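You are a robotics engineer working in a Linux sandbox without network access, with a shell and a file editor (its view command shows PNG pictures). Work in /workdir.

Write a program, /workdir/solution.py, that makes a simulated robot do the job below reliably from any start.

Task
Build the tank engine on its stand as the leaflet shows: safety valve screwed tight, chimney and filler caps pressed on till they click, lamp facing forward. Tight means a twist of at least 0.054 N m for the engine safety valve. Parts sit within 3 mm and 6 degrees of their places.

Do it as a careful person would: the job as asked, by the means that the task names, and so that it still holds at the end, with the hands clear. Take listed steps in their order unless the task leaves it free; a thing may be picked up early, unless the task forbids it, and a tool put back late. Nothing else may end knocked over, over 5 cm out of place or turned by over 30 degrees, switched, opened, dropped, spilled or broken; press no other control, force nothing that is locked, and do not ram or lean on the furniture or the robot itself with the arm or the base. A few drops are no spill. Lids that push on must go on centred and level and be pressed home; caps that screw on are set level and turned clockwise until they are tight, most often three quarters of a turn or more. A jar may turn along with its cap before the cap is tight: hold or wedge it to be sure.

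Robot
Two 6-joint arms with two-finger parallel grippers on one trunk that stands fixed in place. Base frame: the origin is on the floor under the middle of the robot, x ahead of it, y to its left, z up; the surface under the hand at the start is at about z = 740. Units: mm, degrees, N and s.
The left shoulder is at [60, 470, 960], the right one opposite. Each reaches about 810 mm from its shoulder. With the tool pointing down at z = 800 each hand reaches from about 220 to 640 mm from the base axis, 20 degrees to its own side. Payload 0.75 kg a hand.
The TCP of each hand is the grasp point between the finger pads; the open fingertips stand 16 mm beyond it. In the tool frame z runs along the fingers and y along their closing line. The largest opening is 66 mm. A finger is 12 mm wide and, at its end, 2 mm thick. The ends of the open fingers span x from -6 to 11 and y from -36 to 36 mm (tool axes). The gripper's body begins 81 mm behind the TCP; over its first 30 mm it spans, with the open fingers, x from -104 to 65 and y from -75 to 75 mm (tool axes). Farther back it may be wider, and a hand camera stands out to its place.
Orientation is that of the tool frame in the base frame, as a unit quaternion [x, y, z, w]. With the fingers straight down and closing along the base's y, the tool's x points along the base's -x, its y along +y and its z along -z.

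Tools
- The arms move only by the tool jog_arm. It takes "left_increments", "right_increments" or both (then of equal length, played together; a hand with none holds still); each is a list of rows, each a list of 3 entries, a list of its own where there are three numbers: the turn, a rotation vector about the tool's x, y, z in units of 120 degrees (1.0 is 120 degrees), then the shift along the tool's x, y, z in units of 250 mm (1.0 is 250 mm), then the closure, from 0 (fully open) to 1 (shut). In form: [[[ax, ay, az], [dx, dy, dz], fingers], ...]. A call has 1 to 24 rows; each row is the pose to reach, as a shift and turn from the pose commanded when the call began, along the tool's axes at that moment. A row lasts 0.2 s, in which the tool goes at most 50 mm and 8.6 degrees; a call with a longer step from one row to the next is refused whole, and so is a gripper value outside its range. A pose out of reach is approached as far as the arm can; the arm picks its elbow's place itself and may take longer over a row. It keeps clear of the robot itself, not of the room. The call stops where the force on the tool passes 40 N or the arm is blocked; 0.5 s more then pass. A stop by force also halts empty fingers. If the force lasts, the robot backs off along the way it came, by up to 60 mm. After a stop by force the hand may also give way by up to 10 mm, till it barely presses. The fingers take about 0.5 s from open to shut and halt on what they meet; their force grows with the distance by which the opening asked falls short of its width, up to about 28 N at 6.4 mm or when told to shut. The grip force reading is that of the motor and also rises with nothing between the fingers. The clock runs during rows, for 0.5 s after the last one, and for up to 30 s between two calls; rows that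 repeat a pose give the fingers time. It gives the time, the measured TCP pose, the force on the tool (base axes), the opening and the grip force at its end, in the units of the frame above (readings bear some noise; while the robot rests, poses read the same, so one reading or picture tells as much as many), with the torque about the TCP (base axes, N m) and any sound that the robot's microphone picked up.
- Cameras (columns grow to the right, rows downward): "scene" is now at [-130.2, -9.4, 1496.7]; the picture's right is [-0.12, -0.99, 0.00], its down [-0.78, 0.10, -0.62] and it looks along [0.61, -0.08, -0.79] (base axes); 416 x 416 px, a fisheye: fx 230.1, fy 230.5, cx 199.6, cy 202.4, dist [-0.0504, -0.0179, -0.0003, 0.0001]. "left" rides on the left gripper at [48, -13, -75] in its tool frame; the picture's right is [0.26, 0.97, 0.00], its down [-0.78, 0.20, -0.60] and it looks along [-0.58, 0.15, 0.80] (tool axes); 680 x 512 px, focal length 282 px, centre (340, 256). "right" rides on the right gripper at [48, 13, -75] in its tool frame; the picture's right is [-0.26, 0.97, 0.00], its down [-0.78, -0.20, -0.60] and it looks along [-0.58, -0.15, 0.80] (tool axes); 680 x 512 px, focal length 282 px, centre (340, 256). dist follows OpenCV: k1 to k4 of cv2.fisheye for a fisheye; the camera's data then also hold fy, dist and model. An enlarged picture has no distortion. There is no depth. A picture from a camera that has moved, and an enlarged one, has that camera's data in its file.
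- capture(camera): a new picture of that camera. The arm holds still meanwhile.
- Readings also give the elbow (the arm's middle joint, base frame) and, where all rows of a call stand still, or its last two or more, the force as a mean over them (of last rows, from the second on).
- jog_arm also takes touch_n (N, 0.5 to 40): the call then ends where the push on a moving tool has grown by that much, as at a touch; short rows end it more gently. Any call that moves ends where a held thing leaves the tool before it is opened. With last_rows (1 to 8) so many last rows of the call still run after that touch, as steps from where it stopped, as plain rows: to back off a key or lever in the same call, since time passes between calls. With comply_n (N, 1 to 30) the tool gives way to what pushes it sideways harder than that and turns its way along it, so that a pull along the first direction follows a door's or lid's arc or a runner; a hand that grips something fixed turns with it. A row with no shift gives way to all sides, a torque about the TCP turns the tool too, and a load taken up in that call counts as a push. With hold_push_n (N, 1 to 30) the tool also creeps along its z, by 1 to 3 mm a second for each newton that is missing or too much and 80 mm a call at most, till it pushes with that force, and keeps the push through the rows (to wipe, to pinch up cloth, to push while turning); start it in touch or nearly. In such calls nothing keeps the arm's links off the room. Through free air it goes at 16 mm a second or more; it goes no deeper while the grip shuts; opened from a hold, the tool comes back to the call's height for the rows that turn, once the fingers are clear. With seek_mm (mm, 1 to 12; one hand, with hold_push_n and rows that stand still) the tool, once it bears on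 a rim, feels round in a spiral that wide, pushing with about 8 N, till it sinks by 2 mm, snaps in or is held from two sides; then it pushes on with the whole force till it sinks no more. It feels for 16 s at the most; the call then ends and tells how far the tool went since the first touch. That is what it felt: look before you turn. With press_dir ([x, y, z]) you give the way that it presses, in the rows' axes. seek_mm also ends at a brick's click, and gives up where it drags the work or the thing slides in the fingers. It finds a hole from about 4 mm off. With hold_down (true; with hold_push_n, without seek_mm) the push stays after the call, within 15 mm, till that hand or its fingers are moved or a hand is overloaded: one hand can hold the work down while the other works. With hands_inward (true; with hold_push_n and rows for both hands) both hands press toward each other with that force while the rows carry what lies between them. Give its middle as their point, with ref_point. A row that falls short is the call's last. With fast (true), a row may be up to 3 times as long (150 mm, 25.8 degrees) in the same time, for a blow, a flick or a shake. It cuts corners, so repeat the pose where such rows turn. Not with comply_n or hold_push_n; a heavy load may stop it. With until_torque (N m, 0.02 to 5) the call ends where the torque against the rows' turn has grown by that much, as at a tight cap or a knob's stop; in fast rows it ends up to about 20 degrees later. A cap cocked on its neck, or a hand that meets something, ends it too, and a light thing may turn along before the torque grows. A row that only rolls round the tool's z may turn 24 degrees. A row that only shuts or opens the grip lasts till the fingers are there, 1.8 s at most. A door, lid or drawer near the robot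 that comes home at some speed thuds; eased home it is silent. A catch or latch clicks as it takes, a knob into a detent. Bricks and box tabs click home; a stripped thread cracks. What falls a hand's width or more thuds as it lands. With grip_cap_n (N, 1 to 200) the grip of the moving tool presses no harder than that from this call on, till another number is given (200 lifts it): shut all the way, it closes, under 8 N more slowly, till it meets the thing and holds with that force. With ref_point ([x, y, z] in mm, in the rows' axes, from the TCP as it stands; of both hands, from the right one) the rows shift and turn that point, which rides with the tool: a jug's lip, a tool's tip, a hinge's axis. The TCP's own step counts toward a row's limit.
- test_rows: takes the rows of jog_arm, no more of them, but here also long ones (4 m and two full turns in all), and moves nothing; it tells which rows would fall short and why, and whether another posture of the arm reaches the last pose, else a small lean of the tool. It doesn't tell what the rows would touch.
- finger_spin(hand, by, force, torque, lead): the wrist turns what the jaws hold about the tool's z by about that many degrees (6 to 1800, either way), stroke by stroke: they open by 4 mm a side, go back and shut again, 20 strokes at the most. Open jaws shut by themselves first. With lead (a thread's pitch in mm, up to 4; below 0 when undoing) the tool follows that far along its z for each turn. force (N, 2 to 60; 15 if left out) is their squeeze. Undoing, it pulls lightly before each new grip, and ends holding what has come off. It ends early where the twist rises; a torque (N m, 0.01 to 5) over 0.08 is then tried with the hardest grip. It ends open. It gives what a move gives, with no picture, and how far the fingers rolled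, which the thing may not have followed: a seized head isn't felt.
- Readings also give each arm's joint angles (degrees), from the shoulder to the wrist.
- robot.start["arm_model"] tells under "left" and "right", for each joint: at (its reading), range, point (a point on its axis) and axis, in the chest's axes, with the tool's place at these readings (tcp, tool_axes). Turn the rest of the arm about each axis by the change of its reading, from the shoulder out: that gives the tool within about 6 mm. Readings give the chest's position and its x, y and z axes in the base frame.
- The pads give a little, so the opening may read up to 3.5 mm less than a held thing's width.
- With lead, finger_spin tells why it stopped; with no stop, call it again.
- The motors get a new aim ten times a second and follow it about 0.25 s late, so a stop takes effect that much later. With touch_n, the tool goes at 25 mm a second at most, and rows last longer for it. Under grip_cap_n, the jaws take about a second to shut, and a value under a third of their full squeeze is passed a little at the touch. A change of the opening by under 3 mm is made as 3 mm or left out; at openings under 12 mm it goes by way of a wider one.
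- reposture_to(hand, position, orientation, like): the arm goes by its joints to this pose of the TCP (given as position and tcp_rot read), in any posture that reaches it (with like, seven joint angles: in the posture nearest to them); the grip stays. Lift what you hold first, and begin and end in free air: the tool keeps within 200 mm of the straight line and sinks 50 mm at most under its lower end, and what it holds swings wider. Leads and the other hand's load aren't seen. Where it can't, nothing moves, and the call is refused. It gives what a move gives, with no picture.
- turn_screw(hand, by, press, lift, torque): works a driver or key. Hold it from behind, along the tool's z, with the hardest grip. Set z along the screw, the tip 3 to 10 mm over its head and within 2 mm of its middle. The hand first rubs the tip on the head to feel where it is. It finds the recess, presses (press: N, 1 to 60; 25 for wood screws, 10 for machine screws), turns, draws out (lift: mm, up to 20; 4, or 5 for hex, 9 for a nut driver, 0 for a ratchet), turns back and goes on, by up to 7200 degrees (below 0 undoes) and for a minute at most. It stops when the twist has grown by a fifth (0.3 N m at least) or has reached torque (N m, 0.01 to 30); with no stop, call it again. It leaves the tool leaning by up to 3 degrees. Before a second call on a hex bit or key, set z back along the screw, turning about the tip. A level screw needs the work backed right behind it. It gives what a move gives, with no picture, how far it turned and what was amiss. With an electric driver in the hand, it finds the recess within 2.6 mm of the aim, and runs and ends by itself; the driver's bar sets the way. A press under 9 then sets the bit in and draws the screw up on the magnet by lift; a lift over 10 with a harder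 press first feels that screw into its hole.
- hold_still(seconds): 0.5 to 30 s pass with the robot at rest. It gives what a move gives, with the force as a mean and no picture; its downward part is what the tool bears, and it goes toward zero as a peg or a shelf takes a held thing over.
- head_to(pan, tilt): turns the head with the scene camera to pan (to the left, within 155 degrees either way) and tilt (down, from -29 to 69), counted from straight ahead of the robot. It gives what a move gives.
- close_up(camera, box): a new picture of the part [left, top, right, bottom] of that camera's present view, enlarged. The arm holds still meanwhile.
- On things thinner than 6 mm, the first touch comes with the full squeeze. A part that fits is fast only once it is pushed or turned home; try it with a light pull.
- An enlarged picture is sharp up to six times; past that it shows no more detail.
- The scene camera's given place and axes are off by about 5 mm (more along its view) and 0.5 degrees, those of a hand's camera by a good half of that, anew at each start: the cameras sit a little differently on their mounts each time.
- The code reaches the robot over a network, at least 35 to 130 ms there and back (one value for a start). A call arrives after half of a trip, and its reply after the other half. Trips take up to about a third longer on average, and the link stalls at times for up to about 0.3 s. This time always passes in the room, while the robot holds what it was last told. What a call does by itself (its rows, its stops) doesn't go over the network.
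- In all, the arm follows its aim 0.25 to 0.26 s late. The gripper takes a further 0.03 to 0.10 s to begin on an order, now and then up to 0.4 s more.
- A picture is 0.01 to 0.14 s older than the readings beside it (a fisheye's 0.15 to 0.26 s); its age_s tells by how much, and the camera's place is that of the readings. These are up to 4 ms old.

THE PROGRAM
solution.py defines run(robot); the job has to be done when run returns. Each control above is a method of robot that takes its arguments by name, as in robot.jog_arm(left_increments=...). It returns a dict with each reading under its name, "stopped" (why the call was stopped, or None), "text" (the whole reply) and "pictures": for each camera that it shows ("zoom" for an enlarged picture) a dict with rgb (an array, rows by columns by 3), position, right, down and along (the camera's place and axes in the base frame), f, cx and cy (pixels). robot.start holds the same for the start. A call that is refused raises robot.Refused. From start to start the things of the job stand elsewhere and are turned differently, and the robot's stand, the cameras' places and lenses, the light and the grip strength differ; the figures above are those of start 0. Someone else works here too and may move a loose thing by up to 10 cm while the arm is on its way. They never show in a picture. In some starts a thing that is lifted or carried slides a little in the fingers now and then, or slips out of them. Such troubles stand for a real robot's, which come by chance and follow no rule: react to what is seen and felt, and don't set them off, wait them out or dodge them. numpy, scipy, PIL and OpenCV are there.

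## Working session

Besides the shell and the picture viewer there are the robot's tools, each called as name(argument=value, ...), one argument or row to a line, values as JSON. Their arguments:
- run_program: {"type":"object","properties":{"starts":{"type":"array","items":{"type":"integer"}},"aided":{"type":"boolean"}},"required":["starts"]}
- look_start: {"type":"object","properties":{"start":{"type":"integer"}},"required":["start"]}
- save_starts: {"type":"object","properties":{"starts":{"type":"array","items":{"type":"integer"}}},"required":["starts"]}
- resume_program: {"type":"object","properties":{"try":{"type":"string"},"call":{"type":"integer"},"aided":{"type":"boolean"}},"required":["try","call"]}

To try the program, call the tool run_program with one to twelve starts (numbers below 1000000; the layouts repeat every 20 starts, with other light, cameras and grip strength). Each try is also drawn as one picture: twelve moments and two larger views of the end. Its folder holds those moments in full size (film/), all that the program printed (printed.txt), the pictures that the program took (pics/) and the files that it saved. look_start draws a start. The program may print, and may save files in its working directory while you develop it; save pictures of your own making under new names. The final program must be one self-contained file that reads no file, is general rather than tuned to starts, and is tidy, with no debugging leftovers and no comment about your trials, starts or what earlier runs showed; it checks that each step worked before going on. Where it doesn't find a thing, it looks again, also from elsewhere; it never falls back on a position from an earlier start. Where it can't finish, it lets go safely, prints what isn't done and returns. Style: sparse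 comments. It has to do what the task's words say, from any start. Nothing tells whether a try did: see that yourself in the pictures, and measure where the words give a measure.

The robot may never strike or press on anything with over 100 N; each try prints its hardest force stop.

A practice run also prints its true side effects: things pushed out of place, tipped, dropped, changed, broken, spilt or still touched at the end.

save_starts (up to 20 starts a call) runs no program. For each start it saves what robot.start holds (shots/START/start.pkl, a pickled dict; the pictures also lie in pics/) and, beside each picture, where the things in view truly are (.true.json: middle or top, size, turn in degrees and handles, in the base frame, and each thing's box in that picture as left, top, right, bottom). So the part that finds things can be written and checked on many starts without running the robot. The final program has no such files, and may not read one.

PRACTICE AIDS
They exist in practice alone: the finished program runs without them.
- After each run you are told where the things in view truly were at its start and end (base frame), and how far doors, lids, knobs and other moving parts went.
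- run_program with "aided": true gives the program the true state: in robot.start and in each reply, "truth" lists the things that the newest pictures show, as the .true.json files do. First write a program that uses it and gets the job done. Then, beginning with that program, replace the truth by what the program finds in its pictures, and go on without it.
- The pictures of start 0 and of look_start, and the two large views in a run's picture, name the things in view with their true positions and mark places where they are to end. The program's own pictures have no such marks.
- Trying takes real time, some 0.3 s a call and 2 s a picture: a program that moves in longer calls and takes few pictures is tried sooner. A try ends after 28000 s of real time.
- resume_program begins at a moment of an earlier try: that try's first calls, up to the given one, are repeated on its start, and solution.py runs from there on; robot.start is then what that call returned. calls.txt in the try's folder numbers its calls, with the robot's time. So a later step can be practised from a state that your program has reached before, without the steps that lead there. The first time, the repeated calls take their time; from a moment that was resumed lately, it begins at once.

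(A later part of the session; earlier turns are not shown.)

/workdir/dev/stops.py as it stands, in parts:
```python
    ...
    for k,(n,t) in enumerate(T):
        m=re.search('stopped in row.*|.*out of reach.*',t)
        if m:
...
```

run_program(
  starts=[84,80,83,96,82,87,88,90,91,92,95,99],
  aided=true,
)

```text
start 84: the program ran to its end; ended at 2079 s after 1120 calls; force stops 1, the hardest at 40 N; side effects: none; picture: runs/038_start84/film.png
truly, at the start (base frame, mm): wheelset middle [351.0, 159.0, 770.0], turned -145.0 degrees; wheelset middle [484.0, 224.0, 770.0], turned 176.0 degrees; engine chassis middle [313.0, -116.0, 770.0], turned 97.0 degrees; side tank middle [468.0, 81.0, 767.0], turned -171.0 degrees; side tank middle [375.0, 249.0, 767.0], turned -167.0 degrees; smokebox middle [624.0, 25.0, 765.0], turned -83.0 degrees; engine boiler middle [585.0, 233.0, 779.0], turned -15.0 degrees; gas tank middle [509.0, -487.0, 773.0], turned -82.0 degrees; engine cab middle [713.0, -422.0, 782.0], turned 37.0 degrees; coal bunker middle [400.0, -310.0, 767.0], turned 100.0 degrees; cab roof middle [301.0, -395.0, 761.0], turned 146.0 degrees; steam dome middle [444.0, -449.0, 762.0], turned -152.0 degrees; sand dome middle [388.0, -377.0, 760.0], turned 48.0 degrees; footplate toolbox middle [406.0, -189.0, 758.0], turned 109.0 degrees; engine safety valve middle [609.0, -255.0, 748.0], turned 162.0 degrees; filler cap middle [616.0, -325.0, 746.0], turned 156.0 degrees
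truly, at the end (base frame, mm): engine chassis middle [482.0, -128.0, 796.0], turned -90.0 degrees; side tank middle [447.0, -127.0, 828.0], turned -90.0 degrees; side tank middle [516.0, -127.0, 828.0], turned -90.0 degrees; smokebox middle [481.0, -46.0, 845.0], turned -90.0 degrees; engine boiler middle [481.0, -125.0, 843.0], turned -90.0 degrees; engine cab middle [482.0, -205.0, 852.0], turned 90.0 degrees; coal bunker middle [482.0, -238.0, 828.0], turned 90.0 degrees; cab roof middle [482.0, -205.0, 900.0], turned -90.0 degrees; steam dome middle [482.0, -122.0, 881.0], turned -21.0 degrees; sand dome middle [482.0, -88.0, 879.0], turned -173.0 degrees; footplate toolbox middle [445.0, -45.0, 819.0], turned 90.0 degrees; engine safety valve middle [482.0, -158.0, 885.0], turned -164.0 degrees; engine chimney middle [481.0, -49.0, 895.0], turned 76.0 degrees; filler cap middle [516.0, -87.0, 845.0], turned -83.0 degrees; filler cap middle [447.0, -87.0, 845.0], turned 156.0 degrees
undone []

start 80: the program ran to its end; ended at 1819 s after 1075 calls; force stops 0; side effects: none; picture: runs/038_start80/film.png
truly, at the start (base frame, mm): wheelset middle [385.0, 136.0, 771.0], turned -90.0 degrees; wheelset middle [321.0, -2.0, 765.0], turned -65.0 degrees; engine chassis middle [400.0, -178.0, 770.0], turned -94.0 degrees; side tank middle [449.0, 44.0, 767.0], turned 57.0 degrees; side tank middle [485.0, 161.0, 767.0], turned 134.0 degrees; smokebox middle [623.0, -64.0, 784.0], turned 78.0 degrees; engine boiler middle [635.0, 210.0, 779.0], turned 43.0 degrees; gas tank middle [602.0, -607.0, 753.0], turned 178.0 degrees; engine cab middle [585.0, -380.0, 791.0], turned -94.0 degrees; coal bunker middle [429.0, -582.0, 749.0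], turned 82.0 degrees; cab roof middle [331.0, -453.0, 761.0], turned 179.0 degrees; sand dome middle [368.0, -346.0, 760.0], turned -92.0 degrees; head lamp middle [613.0, -113.0, 761.0], turned 154.0 degrees; footplate toolbox middle [398.0, -414.0, 758.0], turned -180.0 degrees; engine safety valve middle [665.0, 92.0, 748.0], turned -167.0 degrees; engine chimney middle [654.0, -212.0, 755.0], turned -6.0 degrees
truly, at the end (base frame, mm): wheelset middle [531.0, -225.0, 784.0], turned -90.0 degrees; engine chassis middle [531.0, -178.0, 796.0], turned -90.0 degrees; side tank middle [497.0, -177.0, 828.0], turned -91.0 degrees; side tank middle [565.0, -177.0, 828.0], turned -90.0 degrees; smokebox middle [531.0, -97.0, 845.0], turned -90.0 degrees; engine boiler middle [531.0, -175.0, 843.0], turned -90.0 degrees; gas tank middle [531.0, -256.0, 834.0], turned -45.0 degrees; engine cab middle [531.0, -255.0, 852.0], turned -90.0 degrees; coal bunker middle [531.0, -289.0, 828.0], turned -90.0 degrees; cab roof middle [531.0, -255.0, 900.0], turned 90.0 degrees; sand dome middle [531.0, -137.0, 879.0], turned -58.0 degrees; head lamp middle [531.0, -67.0, 822.0], turned -89.0 degrees; engine safety valve middle [531.0, -208.0, 885.0], turned 71.0 degrees; engine chimney middle [531.0, -100.0, 895.0], turned -167.0 degrees; filler cap middle [566.0, -138.0, 846.0], turned -52.0 degrees
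undone []

start 83: the program ran to its end; ended at 1975 s after 1099 calls; force stops 0; side effects: none; picture: runs/038_start83/film.png
truly, at the start (base frame, mm): wheelset middle [403.0, 310.0, 770.0], turned -47.0 degrees; wheelset middle [431.0, 20.0, 770.0], turned -8.0 degrees; engine chassis middle [335.0, 33.0, 765.0], turned 90.0 degrees; side tank middle [389.0, 253.0, 767.0], turned -179.0 degrees; side tank middle [495.0, 339.0, 767.0], turned 99.0 degrees; smokebox middle [695.0, 267.0, 775.0], turned 122.0 degrees; engine boiler middle [590.0, 270.0, 782.0], turned -94.0 degrees; gas tank middle [665.0, -236.0, 764.0], turned 61.0 degrees; engine cab middle [588.0, -259.0, 791.0], turned 157.0 degrees; coal bunker middle [476.0, -215.0, 767.0], turned -10.0 degrees; cab roof middle [354.0, -387.0, 761.0], turned -143.0 degrees; steam dome middle [315.0, -272.0, 753.0], turned -30.0 degrees; sand dome middle [297.0, -174.0, 750.0], turned 68.0 degrees; head lamp middle [624.0, 51.0, 761.0], turned -95.0 degrees; footplate toolbox middle [417.0, -139.0, 758.0], turned -179.0 degrees; engine safety valve middle [569.0, 152.0, 757.0], turned -20.0 degrees
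truly, at the end (base frame, mm): engine chassis middle [530.0, -28.0, 796.0], turned -90.0 degrees; side tank middle [495.0, -27.0, 828.0], turned -90.0 degrees; side tank middle [564.0, -27.0, 828.0], turned -90.0 degrees; smokebox middle [530.0, 53.0, 845.0], turned -90.0 degrees; engine boiler middle [529.0, -25.0, 843.0], turned -90.0 degrees; engine cab middle [530.0, -105.0, 852.0], turned 90.0 degrees; cab roof middle [530.0, -105.0, 900.0], turned 90.0 degrees; steam dome middle [529.0, -22.0, 881.0], turned 123.0 degrees; sand dome middle [529.0, 12.0, 879.0], turned -146.0 degrees; head lamp middle [530.0, 83.0, 822.0], turned -89.0 degrees; footplate toolbox middle [494.0, 55.0, 819.0], turned -90.0 degrees; engine safety valve middle [529.0, -58.0, 885.0], turned 37.0 degrees; engine chimney middle [530.0, 50.0, 895.0], turned 34.0 degrees; filler cap middle [564.0, 13.0, 845.0], turned 28.0 degrees; filler cap middle [495.0, 13.0, 845.0], turned 34.0 degrees
undone []

start 96: the program ran to its end; ended at 1804 s after 1001 calls; force stops 0; side effects: none; picture: runs/038_start96/film.png
truly, at the start (base frame, mm): wheelset middle [325.0, 276.0, 765.0], turned 114.0 degrees; wheelset middle [380.0, 99.0, 770.0], turned 57.0 degrees; engine chassis middle [400.0, -78.0, 770.0], turned -94.0 degrees; side tank middle [471.0, 129.0, 767.0], turned -82.0 degrees; side tank middle [515.0, 195.0, 767.0], turned -89.0 degrees; smokebox middle [666.0, 205.0, 780.0], turned -128.0 degrees; engine boiler middle [542.0, 308.0, 779.0], turned 165.0 degrees; gas tank middle [610.0, -335.0, 773.0], turned -171.0 degrees; engine cab middle [689.0, -143.0, 779.0], turned -6.0 degrees; coal bunker middle [500.0, -286.0, 767.0], turned 153.0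 degrees; cab roof middle [410.0, -417.0, 761.0], turned -140.0 degrees; steam dome middle [344.0, -327.0, 762.0], turned -9.0 degrees; sand dome middle [526.0, -346.0, 760.0], turned 178.0 degrees; head lamp middle [771.0, -364.0, 752.0], turned -171.0 degrees; footplate toolbox middle [396.0, -244.0, 758.0], turned 89.0 degrees; engine safety valve middle [622.0, -219.0, 757.0], turned 91.0 degrees
truly, at the end (base frame, mm): engine chassis middle [530.0, -78.0, 796.0], turned -90.0 degrees; side tank middle [495.0, -77.0, 828.0], turned -90.0 degrees; side tank middle [564.0, -78.0, 828.0], turned -90.0 degrees; smokebox middle [530.0, 3.0, 845.0], turned -90.0 degrees; engine boiler middle [530.0, -75.0, 843.0], turned -91.0 degrees; gas tank middle [529.0, -155.0, 834.0], turned -121.0 degrees; engine cab middle [726.0, -112.0, 762.0], turned 6.0 degrees; coal bunker middle [529.0, -188.0, 828.0], turned -90.0 degrees; cab roof middle [410.0, -417.0, 761.0], turned -140.0 degrees; sand dome middle [530.0, -38.0, 879.0], turned 57.0 degrees; head lamp middle [530.0, 33.0, 822.0], turned -92.0 degrees; engine chimney middle [530.0, 0.0, 895.0], turned -102.0 degrees; filler cap middle [564.0, -38.0, 846.0], turned 113.0 degrees
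undone ['cab', 'roof']

start 82: the program ran to its end; ended at 1866 s after 1000 calls; force stops 0; side effects: none; picture: runs/038_start82/film.png
truly, at the start (base frame, mm): wheelset middle [397.0, 268.0, 770.0], turned 169.0 degrees; wheelset middle [325.0, 411.0, 765.0], turned -165.0 degrees; engine chassis middle [400.0, 22.0, 770.0], turned -94.0 degrees; side tank middle [516.0, 233.0, 767.0], turned -134.0 degrees; side tank middle [451.0, 408.0, 765.0], turned 21.0 degrees; smokebox middle [608.0, 254.0, 784.0], turned 56.0 degrees; engine boiler middle [623.0, 389.0, 779.0], turned 22.0 degrees; gas tank middle [685.0, -333.0, 753.0], turned -92.0 degrees; engine cab middle [574.0, -173.0, 791.0], turned -79.0 degrees; coal bunker middle [386.0, -376.0, 764.0], turned 147.0 degrees; cab roof middle [347.0, -259.0, 761.0], turned 97.0 degrees; steam dome middle [463.0, -375.0, 757.0], turned -23.0 degrees; sand dome middle [528.0, -358.0, 760.0], turned 160.0 degrees; footplate toolbox middle [495.0, -306.0, 758.0], turned -167.0 degrees; engine safety valve middle [653.0, 316.0, 748.0], turned 177.0 degrees; engine chimney middle [670.0, -274.0, 750.0], turned -77.0 degrees
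truly, at the end (base frame, mm): engine chassis middle [529.0, 22.0, 796.0], turned -90.0 degrees; side tank middle [495.0, 23.0, 828.0], turned -90.0 degrees; side tank middle [564.0, 23.0, 828.0], turned -90.0 degrees; smokebox middle [529.0, 103.0, 845.0], turned -90.0 degrees; engine boiler middle [529.0, 25.0, 843.0], turned -90.0 degrees; engine cab middle [529.0, -55.0, 852.0], turned -90.0 degrees; coal bunker middle [529.0, -88.0, 828.0], turned -90.0 degrees; cab roof middle [529.0, -55.0, 900.0], turned -90.0 degrees; steam dome middle [529.0, 29.0, 881.0], turned 163.0 degrees; sand dome middle [529.0, 63.0, 879.0], turned 82.0 degrees; head lamp middle [529.0, 134.0, 822.0], turned -90.0 degrees; footplate toolbox middle [493.0, 106.0, 819.0], turned -90.0 degrees; engine safety valve middle [529.0, -7.0, 885.0], turned -64.0 degrees; engine chimney middle [529.0, 101.0, 895.0], turned 93.0 degrees; filler cap middle [564.0, 63.0, 845.0], turned 123.0 degrees; filler cap middle [494.0, 64.0, 846.0], turned -99.0 degrees
undone []

start 87: the program ran to its end; ended at 1540 s after 895 calls; force stops 0; side effects: none; picture: runs/038_start87/film.png
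truly, at the start (base frame, mm): wheelset middle [465.0, 302.0, 770.0], turned -13.0 degrees; wheelset middle [373.0, 211.0, 770.0], turned -64.0 degrees; engine chassis middle [387.0, -16.0, 770.0], turned -94.0 degrees; side tank middle [387.0, 391.0, 767.0], turned 3.0 degrees; side tank middle [492.0, 410.0, 766.0], turned 69.0 degrees; smokebox middle [685.0, 129.0, 760.0], turned 31.0 degrees; engine boiler middle [591.0, 394.0, 779.0], turned 133.0 degrees; gas tank middle [547.0, -291.0, 773.0], turned 134.0 degrees; engine cab middle [615.0, -205.0, 791.0], turned 96.0 degrees; coal bunker middle [407.0, -222.0, 767.0], turned -63.0 degrees; cab roof middle [400.0, -290.0, 761.0], turned -86.0 degrees; steam dome middle [443.0, -356.0, 762.0], turned -173.0 degrees; sand dome middle [316.0, -295.0, 755.0], turned 51.0 degrees; footplate toolbox middle [309.0, -242.0, 748.0], turned 67.0 degrees; engine safety valve middle [540.0, 216.0, 757.0], turned -123.0 degrees; engine chimney middle [649.0, -371.0, 750.0], turned 19.0 degrees
truly, at the end (base frame, mm): engine chassis middle [531.0, 22.0, 796.0], turned -90.0 degrees; side tank middle [497.0, 23.0, 828.0], turned -90.0 degrees; side tank middle [566.0, 23.0, 828.0], turned -90.0 degrees; smokebox middle [531.0, 103.0, 845.0], turned -90.0 degrees; engine boiler middle [531.0, 25.0, 843.0], turned -90.0 degrees; engine cab middle [531.0, -55.0, 852.0], turned 89.0 degrees; coal bunker middle [531.0, -88.0, 828.0], turned 89.0 degrees; cab roof middle [532.0, -55.0, 900.0], turned 89.0 degrees; steam dome middle [531.0, 28.0, 881.0], turned -59.0 degrees; sand dome middle [531.0, 62.0, 879.0], turned -102.0 degrees; footplate toolbox middle [496.0, 106.0, 819.0], turned -90.0 degrees; engine chimney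 middle [531.0, 100.0, 895.0], turned -141.0 degrees; filler cap middle [566.0, 63.0, 845.0], turned 57.0 degrees
undone []

start 88: the program ran to its end; ended at 1659 s after 962 calls; force stops 0; side effects: none; picture: runs/038_start88/film.png
truly, at the start (base frame, mm): wheelset middle [463.0, 314.0, 770.0], turned -15.0 degrees; wheelset middle [353.0, 181.0, 770.0], turned -100.0 degrees; engine chassis middle [350.0, -28.0, 770.0], turned -94.0 degrees; side tank middle [410.0, 245.0, 767.0], turned -90.0 degrees; side tank middle [317.0, 342.0, 767.0], turned 177.0 degrees; smokebox middle [570.0, -3.0, 784.0], turned 162.0 degrees; engine boiler middle [576.0, 297.0, 782.0], turned -55.0 degrees; gas tank middle [491.0, -447.0, 753.0], turned -178.0 degrees; engine cab middle [710.0, -260.0, 782.0], turned -177.0 degrees; coal bunker middle [286.0, -288.0, 767.0], turned -90.0 degrees; cab roof middle [367.0, -391.0, 761.0], turned -33.0 degrees; sand dome middle [455.0, -276.0, 760.0], turned -5.0 degrees; head lamp middle [540.0, -278.0, 761.0], turned 137.0 degrees; footplate toolbox middle [449.0, -327.0, 758.0], turned 21.0 degrees; engine safety valve middle [560.0, 60.0, 767.0], turned -90.0 degrees; engine chimney middle [560.0, -368.0, 759.0], turned 67.0 degrees
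truly, at the end (base frame, mm): engine chassis middle [480.0, -28.0, 796.0], turned -90.0 degrees; side tank middle [446.0, -28.0, 828.0], turned -90.0 degrees; side tank middle [515.0, -28.0, 828.0], turned -90.0 degrees; smokebox middle [480.0, 53.0, 845.0], turned -90.0 degrees; engine boiler middle [480.0, -25.0, 843.0], turned -90.0 degrees; engine cab middle [480.0, -106.0, 852.0], turned -90.0 degrees; cab roof middle [480.0, -106.0, 900.0], turned 90.0 degrees; steam dome middle [480.0, -22.0, 881.0], turned -9.0 degrees; sand dome middle [480.0, 12.0, 879.0], turned 78.0 degrees; head lamp middle [480.0, 83.0, 822.0], turned -90.0 degrees; footplate toolbox middle [445.0, 54.0, 819.0], turned -90.0 degrees; engine chimney middle [480.0, 50.0, 895.0], turned -167.0 degrees; filler cap middle [515.0, 12.0, 845.0], turned 29.0 degrees
undone []

start 90: the program ran to its end; ended at 1800 s after 960 calls; force stops 0; side effects: none; picture: runs/038_start90/film.png
truly, at the start (base frame, mm): wheelset middle [305.0, 327.0, 770.0], turned 141.0 degrees; wheelset middle [335.0, 201.0, 771.0], turned -90.0 degrees; engine chassis middle [350.0, -28.0, 770.0], turned -94.0 degrees; side tank middle [410.0, 245.0, 767.0], turned -90.0 degrees; side tank middle [477.0, 216.0, 767.0], turned 89.0 degrees; smokebox middle [539.0, 168.0, 784.0], turned 139.0 degrees; engine boiler middle [619.0, 335.0, 779.0], turned -1.0 degrees; gas tank middle [499.0, -301.0, 773.0], turned 167.0 degrees; engine cab middle [705.0, -381.0, 782.0], turned 24.0 degrees; coal bunker middle [385.0, -213.0, 767.0], turned 131.0 degrees; cab roof middle [299.0, -345.0, 761.0], turned -68.0 degrees; steam dome middle [451.0, -385.0, 762.0], turned -156.0 degrees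; sand dome middle [267.0, -232.0, 751.0], turned -101.0 degrees; head lamp middle [624.0, -201.0, 752.0], turned 114.0 degrees; footplate toolbox middle [328.0, -202.0, 758.0], turned 128.0 degrees; engine chimney middle [585.0, -52.0, 758.0], turned 8.0 degrees
truly, at the end (base frame, mm): engine chassis middle [480.0, -27.0, 796.0], turned -90.0 degrees; side tank middle [514.0, -26.0, 828.0], turned -90.0 degrees; side tank middle [445.0, -27.0, 828.0], turned -90.0 degrees; smokebox middle [480.0, 54.0, 845.0], turned -90.0 degrees; engine boiler middle [479.0, -24.0, 843.0], turned -90.0 degrees; engine cab middle [479.0, -104.0, 852.0], turned 90.0 degrees; coal bunker middle [480.0, -138.0, 828.0], turned -90.0 degrees; cab roof middle [479.0, -104.0, 900.0], turned 90.0 degrees; steam dome middle [480.0, -21.0, 881.0], turned -54.0 degrees; sand dome middle [479.0, 13.0, 879.0], turned 112.0 degrees; head lamp middle [480.0, 84.0, 822.0], turned -88.0 degrees; footplate toolbox middle [444.0, 56.0, 819.0], turned -90.0 degrees; engine safety valve middle [479.0, -57.0, 885.0], turned 96.0 degrees; engine chimney middle [480.0, 51.0, 895.0], turned -124.0 degrees; filler cap middle [514.0, 14.0, 845.0], turned 27.0 degrees
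undone []

start 91: the program ran to its end; ended at 1743 s after 1016 calls; force stops 0; side effects: none; picture: runs/038_start91/film.png
truly, at the start (base frame, mm): wheelset middle [471.0, 315.0, 770.0], turned 25.0 degrees; wheelset middle [354.0, 232.0, 770.0], turned -101.0 degrees; engine chassis middle [400.0, 22.0, 770.0], turned -94.0 degrees; side tank middle [376.0, 415.0, 764.0], turned -26.0 degrees; side tank middle [515.0, 295.0, 767.0], turned -89.0 degrees; smokebox middle [627.0, 278.0, 784.0], turned 175.0 degrees; engine boiler middle [668.0, 363.0, 779.0], turned -33.0 degrees; gas tank middle [686.0, -275.0, 764.0], turned 130.0 degrees; engine cab middle [599.0, -211.0, 791.0], turned -126.0 degrees; coal bunker middle [353.0, -303.0, 767.0], turned 73.0 degrees; cab roof middle [437.0, -343.0, 761.0], turned 176.0 degrees; steam dome middle [399.0, -164.0, 762.0], turned -33.0 degrees; sand dome middle [335.0, -348.0, 760.0], turned 109.0 degrees; head lamp middle [571.0, -288.0, 761.0], turned 21.0 degrees; footplate toolbox middle [449.0, -192.0, 758.0], turned -98.0 degrees; engine safety valve middle [665.0, 178.0, 748.0], turned 64.0 degrees
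truly, at the end (base frame, mm): wheelset middle [530.0, 65.0, 784.0], turned 90.0 degrees; wheelset middle [530.0, -25.0, 784.0], turned 90.0 degrees; engine chassis middle [529.0, 22.0, 796.0], turned -90.0 degrees; side tank middle [494.0, 23.0, 828.0], turned -90.0 degrees; smokebox middle [529.0, 103.0, 845.0], turned -90.0 degrees; engine boiler middle [529.0, 25.0, 843.0], turned -90.0 degrees; engine cab middle [530.0, -55.0, 852.0], turned -90.0 degrees; coal bunker middle [530.0, -89.0, 828.0], turned -90.0 degrees; cab roof middle [530.0, -55.0, 900.0], turned 90.0 degrees; sand dome middle [529.0, 62.0, 879.0], turned 39.0 degrees; head lamp middle [529.0, 133.0, 822.0], turned -89.0 degrees; footplate toolbox middle [493.0, 105.0, 819.0], turned -90.0 degrees; engine chimney middle [529.0, 101.0, 895.0], turned -141.0 degrees; filler cap middle [494.0, 63.0, 845.0], turned -40.0 degrees
undone []

start 92: the program ran to its end; ended at 1778 s after 1027 calls; force stops 0; side effects: none; picture: runs/038_start92/film.png
truly, at the start (base frame, mm): wheelset middle [462.0, 260.0, 770.0], turned 96.0 degrees; wheelset middle [361.0, 179.0, 770.0], turned 59.0 degrees; engine chassis middle [400.0, 22.0, 770.0], turned -94.0 degrees; side tank middle [458.0, 390.0, 767.0], turned -11.0 degrees; side tank middle [515.0, 295.0, 767.0], turned -89.0 degrees; smokebox middle [731.0, 301.0, 775.0], turned 169.0 degrees; engine boiler middle [590.0, 320.0, 782.0], turned -94.0 degrees; gas tank middle [724.0, -287.0, 764.0], turned 159.0 degrees; engine cab middle [548.0, -231.0, 791.0], turned 106.0 degrees; coal bunker middle [333.0, -158.0, 767.0], turned 35.0 degrees; cab roof middle [316.0, -344.0, 758.0], turned -176.0 degrees; steam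 dome middle [399.0, -184.0, 762.0], turned -41.0 degrees; footplate toolbox middle [450.0, -276.0, 758.0], turned 108.0 degrees; engine chimney middle [614.0, -327.0, 759.0], turned -96.0 degrees; erecting stand middle [530.0, 20.0, 766.0], turned -90.0 degrees; tank engine board middle [485.0, 20.0, 750.0], turned -90.0 degrees
truly, at the end (base frame, mm): wheelset middle [531.0, 64.0, 784.0], turned 90.0 degrees; wheelset middle [531.0, -26.0, 784.0], turned 90.0 degrees; engine chassis middle [531.0, 22.0, 796.0], turned -90.0 degrees; side tank middle [497.0, 23.0, 828.0], turned -90.0 degrees; smokebox middle [532.0, 102.0, 845.0], turned -91.0 degrees; engine boiler middle [531.0, 25.0, 843.0], turned -90.0 degrees; engine cab middle [531.0, -56.0, 852.0], turned 90.0 degrees; coal bunker middle [531.0, -89.0, 828.0], turned 90.0 degrees; cab roof middle [530.0, -55.0, 900.0], turned 90.0 degrees; sand dome middle [531.0, 62.0, 879.0], turned -37.0 degrees; head lamp middle [532.0, 132.0, 822.0], turned -90.0 degrees; footplate toolbox middle [496.0, 105.0, 819.0], turned -91.0 degrees; engine chimney middle [532.0, 99.0, 895.0], turned -159.0 degrees; filler cap middle [566.0, 62.0, 845.0], turned -154.0 degrees; filler cap middle [497.0, 63.0, 845.0], turned -55.0 degrees
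undone []

start 95: the program ran to its end; ended at 1646 s after 921 calls; force stops 0; side effects: none; picture: runs/038_start95/film.png
truly, at the start (base frame, mm): wheelset middle [415.0, 364.0, 765.0], turned -3.0 degrees; wheelset middle [305.0, 157.0, 770.0], turned 40.0 degrees; engine chassis middle [350.0, -28.0, 770.0], turned -94.0 degrees; side tank middle [333.0, 357.0, 766.0], turned -53.0 degrees; side tank middle [465.0, 245.0, 767.0], turned -89.0 degrees; smokebox middle [608.0, 214.0, 775.0], turned 7.0 degrees; engine boiler middle [540.0, 270.0, 782.0], turned -94.0 degrees; engine cab middle [631.0, -305.0, 786.0], turned 156.0 degrees; coal bunker middle [366.0, -204.0, 767.0], turned 92.0 degrees; cab roof middle [320.0, -279.0, 761.0], turned -4.0 degrees; steam dome middle [310.0, -402.0, 762.0], turned -142.0 degrees; sand dome middle [376.0, -280.0, 760.0], turned 122.0 degrees; head lamp middle [585.0, 18.0, 761.0], turned 71.0 degrees; footplate toolbox middle [394.0, -398.0, 758.0], turned -36.0 degrees; engine safety valve middle [572.0, 142.0, 757.0], turned 73.0 degrees; engine chimney middle [618.0, -137.0, 750.0], turned 59.0 degrees
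truly, at the end (base frame, mm): engine chassis middle [480.0, -27.0, 796.0], turned -89.0 degrees; side tank middle [445.0, -27.0, 828.0], turned -89.0 degrees; side tank middle [515.0, -27.0, 828.0], turned -89.0 degrees; smokebox middle [479.0, 54.0, 845.0], turned -89.0 degrees; engine boiler middle [480.0, -25.0, 843.0], turned -90.0 degrees; gas tank middle [481.0, -105.0, 834.0], turned 66.0 degrees; engine cab middle [481.0, -105.0, 852.0], turned 91.0 degrees; coal bunker middle [481.0, -138.0, 828.0], turned -90.0 degrees; cab roof middle [481.0, -105.0, 900.0], turned 91.0 degrees; steam dome middle [480.0, -21.0, 881.0], turned 139.0 degrees; sand dome middle [479.0, 13.0, 879.0], turned -56.0 degrees; footplate toolbox middle [443.0, 55.0, 819.0], turned 91.0 degrees; engine safety valve middle [480.0, -58.0, 885.0], turned 28.0 degrees; engine chimney middle [479.0, 51.0, 895.0], turned -136.0 degrees; filler cap middle [445.0, 13.0, 845.0], turned -141.0 degrees
undone []

start 99: the program ran to its end; ended at 1565 s after 861 calls; force stops 0; side effects: none; picture: runs/038_start99/film.png
truly, at the start (base frame, mm): wheelset middle [320.0, 377.0, 770.0], turned -25.0 degrees; wheelset middle [422.0, 271.0, 770.0], turned -95.0 degrees; engine chassis middle [350.0, 72.0, 770.0], turned -94.0 degrees; side tank middle [462.0, 352.0, 767.0], turned 76.0 degrees; side tank middle [363.0, 465.0, 764.0], turned -153.0 degrees; smokebox middle [630.0, 349.0, 775.0], turned 177.0 degrees; engine boiler middle [591.0, 435.0, 779.0], turned 21.0 degrees; gas tank middle [546.0, -223.0, 773.0], turned -150.0 degrees; engine cab middle [520.0, -373.0, 762.0], turned 83.0 degrees; coal bunker middle [423.0, -130.0, 767.0], turned -94.0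 degrees; cab roof middle [307.0, -232.0, 761.0], turned -100.0 degrees; steam dome middle [460.0, -260.0, 762.0], turned 59.0 degrees; sand dome middle [286.0, -137.0, 760.0], turned -140.0 degrees; head lamp middle [489.0, -176.0, 761.0], turned -29.0 degrees; footplate toolbox middle [422.0, -266.0, 758.0], turned -91.0 degrees; engine safety valve middle [608.0, 85.0, 748.0], turned -131.0 degrees
truly, at the end (base frame, mm): engine chassis middle [481.0, 72.0, 796.0], turned -90.0 degrees; side tank middle [515.0, 73.0, 828.0], turned -89.0 degrees; side tank middle [446.0, 73.0, 828.0], turned -90.0 degrees; smokebox middle [480.0, 153.0, 845.0], turned -90.0 degrees; engine boiler middle [481.0, 74.0, 843.0], turned -90.0 degrees; engine cab middle [481.0, -5.0, 852.0], turned 90.0 degrees; coal bunker middle [481.0, -39.0, 828.0], turned 90.0 degrees; cab roof middle [481.0, -6.0, 900.0], turned 90.0 degrees; steam dome middle [481.0, 78.0, 881.0], turned 87.0 degrees; sand dome middle [481.0, 112.0, 879.0], turned -58.0 degrees; head lamp middle [480.0, 183.0, 822.0], turned -90.0 degrees; footplate toolbox middle [445.0, 155.0, 819.0], turned 90.0 degrees; engine chimney middle [480.0, 150.0, 895.0], turned -179.0 degrees; filler cap middle [515.0, 113.0, 845.0], turned 69.0 degrees; filler cap middle [446.0, 113.0, 845.0], turned -104.0 degrees
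undone []
```

```bash
cd /workdir; for d in runs/038_*; do echo "== $d"; grep -h ">>>\|NOT SEATED\|BUG\|pop" $d/trace.txt | cut -c1-140 | sed 's/; the commanded.*//; s/stopped in row//' | head -14; done; grep -n "cab" runs/038_start96/trace.txt | grep -v "found \[\]\|follow" | cut -c1-170 | head -40
```

```text
== runs/038_start80
182 291s >>> left filler cap: the fingers didn't get round the cap
506 828s >>> boiler: the right arm stopped:  5 (right hand): the held thing left the tool
572 916s >>> safety valve: the fingers missed the valve
833 1423s >>> bunker: the fingers didn't get round the bunker
== runs/038_start82
== runs/038_start83
1005 1797s >>> right filler cap: the right filler cap didn't click
== runs/038_start84
195 274s >>> chimney: the right arm stopped:  2 (right hand): the force on the tool passed its limit at 40 N (the readings are
502 869s NOT SEATED lamp m 0.44 [1.5, 1.2, 1.4] [-0.1, 0.5, -0.5] hd 90 views 2 truth-me [-7.5, -11.4, 0.6] t0 y-90.0 cpu 197 wall 1545
== runs/038_start87
592 1066s >>> sand dome: the right arm stopped:  5 (right hand): the held thing left the tool
== runs/038_start88
384 643s NOT SEATED lamp m 0.82 [1.9, -0.1, 1.7] [0.2, 0.2, -0.4] hd 89 views 2 truth-me [-3.7, 8.1, -0.2] t0 y-91.0 cpu 155 wall 1212
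422 694s NOT SEATED lamp m 0.83 [1.1, -0.2, 0.6] [-0.1, -0.0, -10.9] hd 79 views 2 truth-me [-3.3, 8.7, 0.8] t0 y-101.0 cpu 160 wall 1297
545 875s >>> safety valve: there is no room to turn the valve
== runs/038_start90
== runs/038_start91
128 186s >>> rear wheelset: the left arm stopped:  5 (left hand): the held thing left the tool
381 618s >>> left tank: the left tank didn't go down
402 653s >>> left tank: the left tank didn't go down
836 1427s >>> cab: the right arm stopped:  5 (right hand): the held thing left the tool
== runs/038_start92
== runs/038_start95
== runs/038_start96
232 406s >>> cab: the fingers missed the cab
236 414s >>> cab: the cab isn't where it was
659 1180s >>> steam dome: the right arm stopped:  6 (right hand): the held thing left the tool
797 1373s >>> cab: the fingers missed the cab
801 1383s >>> cab: the cab isn't where it was
804 1388s >>> cab: there is no way to bring the cab to its place
807 1393s >>> cab: there is no way to bring the cab to its place
810 1397s >>> cab: there is no way to bring the cab to its place
813 1402s >>> cab: there is no way to bring the cab to its place
817 1413s >>> cab: there is no way to bring the cab to its place
821 1422s >>> cab: there is no way to bring the cab to its place
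826 1435s >>> cab: there is no way to bring the cab to its place
831 1447s >>> cab: there is no way to bring the cab to its place
835 1456s >>> cab: there is no way to bring the cab to its place
== runs/038_start99
3:16 8s found ['chassis', 'boiler', 'tank', 'tank', 'roof', 'smokebox', 'bunker', 'gas tank', 'wheelset', 'wheelset', 'chimney', 'steam dome', 'toolbox', 'sand dome', 'va
69:88 111s found ['cab'] missing []
71:91 117s   exam cab True m 0.59 sh 1.00 [7.7, 1.3, -2.0, 4.7, -4.1, 2.8] up 0.29 riv [] truth-me [6.5, -9.4, 3.4] t63 y-6.0
187:219 382s  plan cab right cost 16.37 stage [ 545. -512.  762.] tilts 29 20 w 42.80 1.1s
191:222 391s   exam cab True m 0.81 sh 0.65 [3.1, -0.9, 4.2, -1.6, -10.4, -1.2] up 0.46 riv [] truth-me [3.4, -8.5, -0.8] t63 y-6.0
192:222 391s  plan cab right cost 16.37 stage [ 545. -512.  762.] tilts 29 5 w 42.80 1.0s
194:224 394s   exam cab True m 0.85 sh 0.66 [0.5, -1.4, -1.1, -3.3, -0.1, -1.8] up 0.47 riv [] truth-me [2.9, -7.1, 0.3] t63 y-6.0
202:232 406s >>> cab: the fingers missed the cab
203:232 406s  plan cab right cost 15.88 stage [ 578. -405.  792.] tilts 44 55 w 42.80 1.3s
206:236 414s   exam cab False m 0.13 sh 0.93 [0.0, 0.0, 0.0, 0.0, 0.0, 0.0] up 0.47 riv [] truth-me [34.9, -1.1, -16.7] t90 y0.0
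207:236 414s >>> cab: the cab isn't where it was
600:665 1188s found ['steam dome'] missing ['cab']
696:785 1354s found ['cab'] missing []
697:786 1354s   exam cab True m 0.77 sh 0.76 [4.9, 25.2, -11.6, 2.3, 1.5, 1.6] up 0.00 riv [] truth-me [3.8, -6.7, 0.1] t90 y0.0
698:786 1354s  plan cab right cost 40.78 stage [ 575. -336.  792.] tilts 50 40 w 42.80 2.0s
700:789 1360s   exam cab True m 0.78 sh 0.81 [-0.2, -0.5, 0.0, -0.2, 0.0, -0.3] up 0.00 riv [] truth-me [4.0, -6.2, 0.0] t90 y0.0
710:797 1373s >>> cab: the fingers missed the cab
711:797 1373s  plan cab right cost 42.27 stage [ 430. -144.  792.] tilts 55 35 w 42.80 2.9s
713:801 1383s   exam cab False m 0.24 sh 0.74 [0.0, 0.0, 0.0, 0.0, 0.0, 0.0] up 0.00 riv [] truth-me [9.0, 18.8, 0.0] t90 y6.0
714:801 1383s >>> cab: the cab isn't where it was
716:803 1388s found ['cab'] missing []
717:804 1388s   exam cab True m 0.82 sh 0.88 [0.5, -0.2, 0.4, -0.1, -2.0, -0.1] up 0.00 riv [] truth-me [2.9, -6.2, 0.5] t90 y6.0
718:804 1388s  plan cab none 0.2s
719:804 1388s >>> cab: there is no way to bring the cab to its place
722:807 1393s   exam cab True m 0.77 sh 0.76 [-0.3, 0.7, 0.4, -0.0, 0.5, 0.2] up -0.00 riv [] truth-me [3.2, -7.0, 0.1] t90 y6.0
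723:807 1393s  plan cab none 0.1s
724:807 1393s >>> cab: there is no way to bring the cab to its place
726:810 1397s   exam cab True m 0.81 sh 0.89 [0.5, -0.2, -0.3, -0.3, -0.5, -0.3] up 0.00 riv [] truth-me [2.7, -6.8, 0.4] t90 y6.0
727:810 1397s  plan cab none 0.2s
728:810 1397s >>> cab: there is no way to bring the cab to its place
730:813 1402s   exam cab True m 0.74 sh 0.80 [-0.4, -0.0, 1.0, 0.4, 1.3, 0.3] up -0.02 riv [] truth-me [3.1, -6.8, -0.6] t90 y6.0
731:813 1402s  plan cab none 0.2s
732:813 1402s >>> cab: there is no way to bring the cab to its place
735:817 1413s   exam cab True m 0.84 sh 0.84 [0.0, 0.9, -0.8, -0.1, -1.1, -0.1] up 0.00 riv [] truth-me [3.1, -7.7, 0.2] t90 y6.0
736:817 1413s  plan cab none 0.1s
737:817 1413s >>> cab: there is no way to bring the cab to its place
740:821 1422s   exam cab True m 0.76 sh 0.73 [-0.7, -1.3, 0.6, -0.1, 0.5, 0.1] up -0.01 riv [] truth-me [3.8, -6.4, -0.3] t90 y6.0
741:821 1422s  plan cab none 0.1s
742:821 1422s >>> cab: there is no way to bring the cab to its place
745:826 1435s   exam cab True m 0.81 sh 0.76 [0.4, 1.9, -0.1, 0.1, -0.5, 0.1] up 0.00 riv [] truth-me [3.3, -8.3, -0.2] t90 y6.0
```

View /workdir/runs/038_start96/film.png

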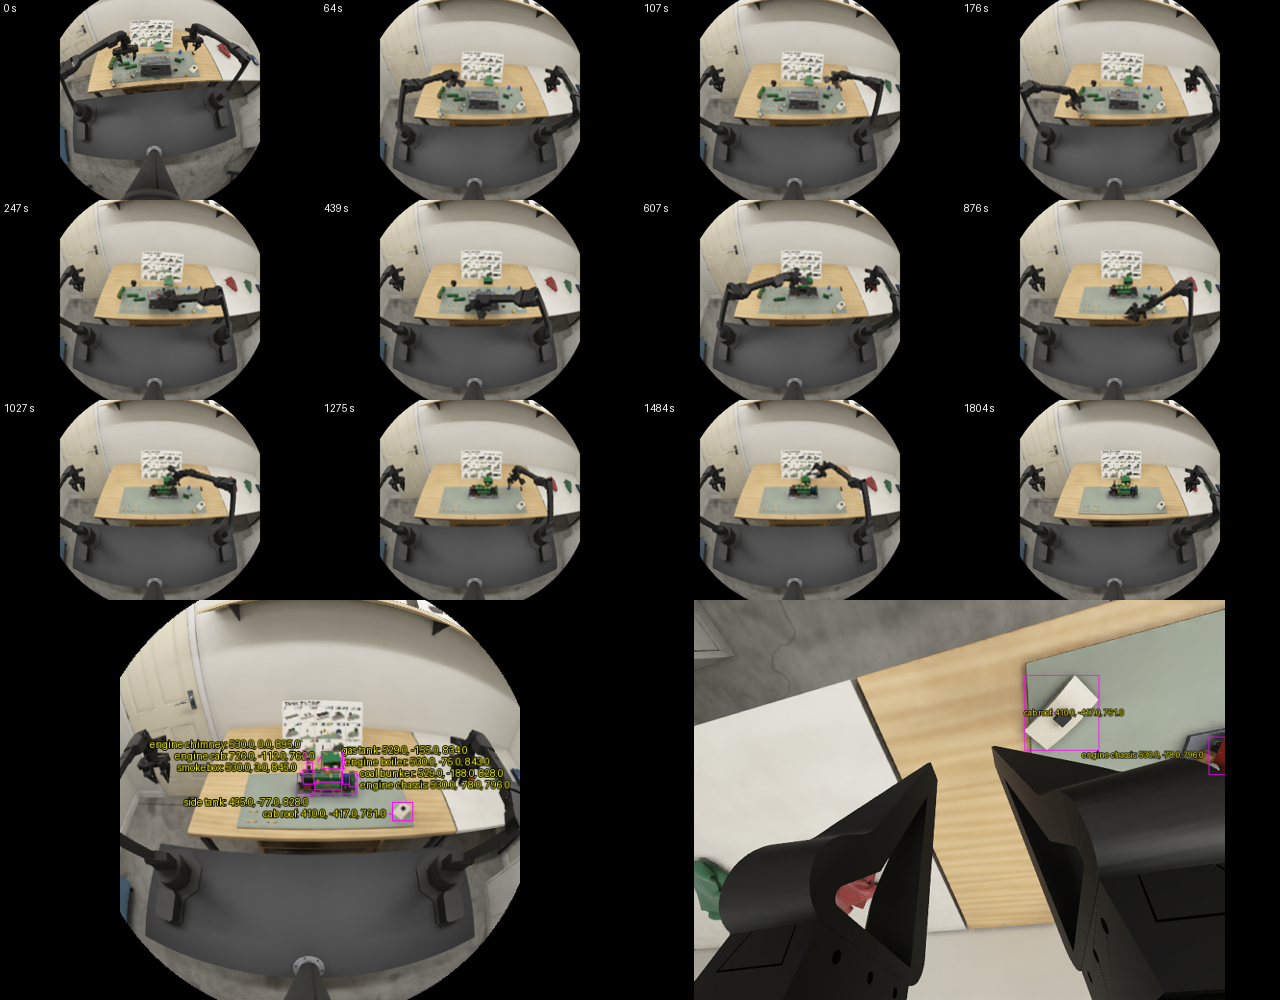

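```bash
cd /workdir; wc -l src/*.py; grep -n "def advance" -A60 src/i_build.py | head -130
```

```text
   144 src/a_base.py
   153 src/b_shape.py
   200 src/c_models.py
   315 src/d_vision.py
   343 src/e_search.py
   326 src/f_arm.py
   414 src/g_scene.py
   296 src/h_plan.py
   451 src/i_build.py
  2642 total
368:    def advance(self, name, early):
369-        """Does the next thing for a seat; True once nothing is left to do."""
370-        scene, kind = self.scene, SEATS[name].kind
371-        holder = next((arm for arm in scene.arms if arm.load), None)
372-        if holder:
373-            part = holder.load
374-            done = self.deliver(holder, name, early)
375-        else:
376-            scene.survey([] if early else [kind])
377-            parts = [part for part in scene.loose if part.kind == kind and self.socket_of(part) in (None, name)]
378-            part = next((part for part in parts if self.socket_of(part)), None)
379-            parts = [part for part in parts if not early or scene.behind_engine(part.middle)]
380-            if not parts and not early:
381-                raise Setback(f"the {name} isn't in sight")
382-            if part is None:
383-                if parts:
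384-                    self.fetch(parts, name, early)
385-                return not parts
386-            done = self.fasten(part, name)
387-        if done:
388-            self.adopt(part, name)
389-        return done
390-
391-    def recover(self):
392-        for arm in self.scene.arms:
393-            with suppress(Setback):
394-                self.scene.steady(arm)
395-            if arm.load and arm.width < 0.4 * self.held_width:
396-                part = arm.load
397-                self.unload(arm)
398-                self.scene.forget(part)
399-
400-    def bring(self, name, early=False):
401-        """Brings a part to its seat; early, it only fetches parts of that kind out from behind the stand."""
402-        self.shunned, self.misses, self.doubts, setbacks = [], 0, 0, 0
403-        for _ in range(10 if early else 30):
404-            try:
405-                if self.advance(name, early):
406-                    return
407-            except TROUBLES as trouble:
408-                print(f"{name}: {trouble}")
409-                self.recover()
410-                setbacks += 1
411-                if setbacks > (2 if early else 6):
412-                    break
413-        self.empty_hands()
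414-
415-    def empty_hands(self):
416-        for arm in self.scene.arms:
417-            for let_go in (self.put_back, self.put_back, self.release):
418-                if arm.load:
419-                    with suppress(*TROUBLES):
420-                        let_go(arm)
421-                    self.recover()
422-
423-    def build(self):
424-        scene = self.scene
425-        scene.find_parts(scene.find_fixtures(), 2)
426-        self.fitted["stand"] = scene.bench
427-        for arm in scene.arms:
428-            scene.calibrate(arm)
```

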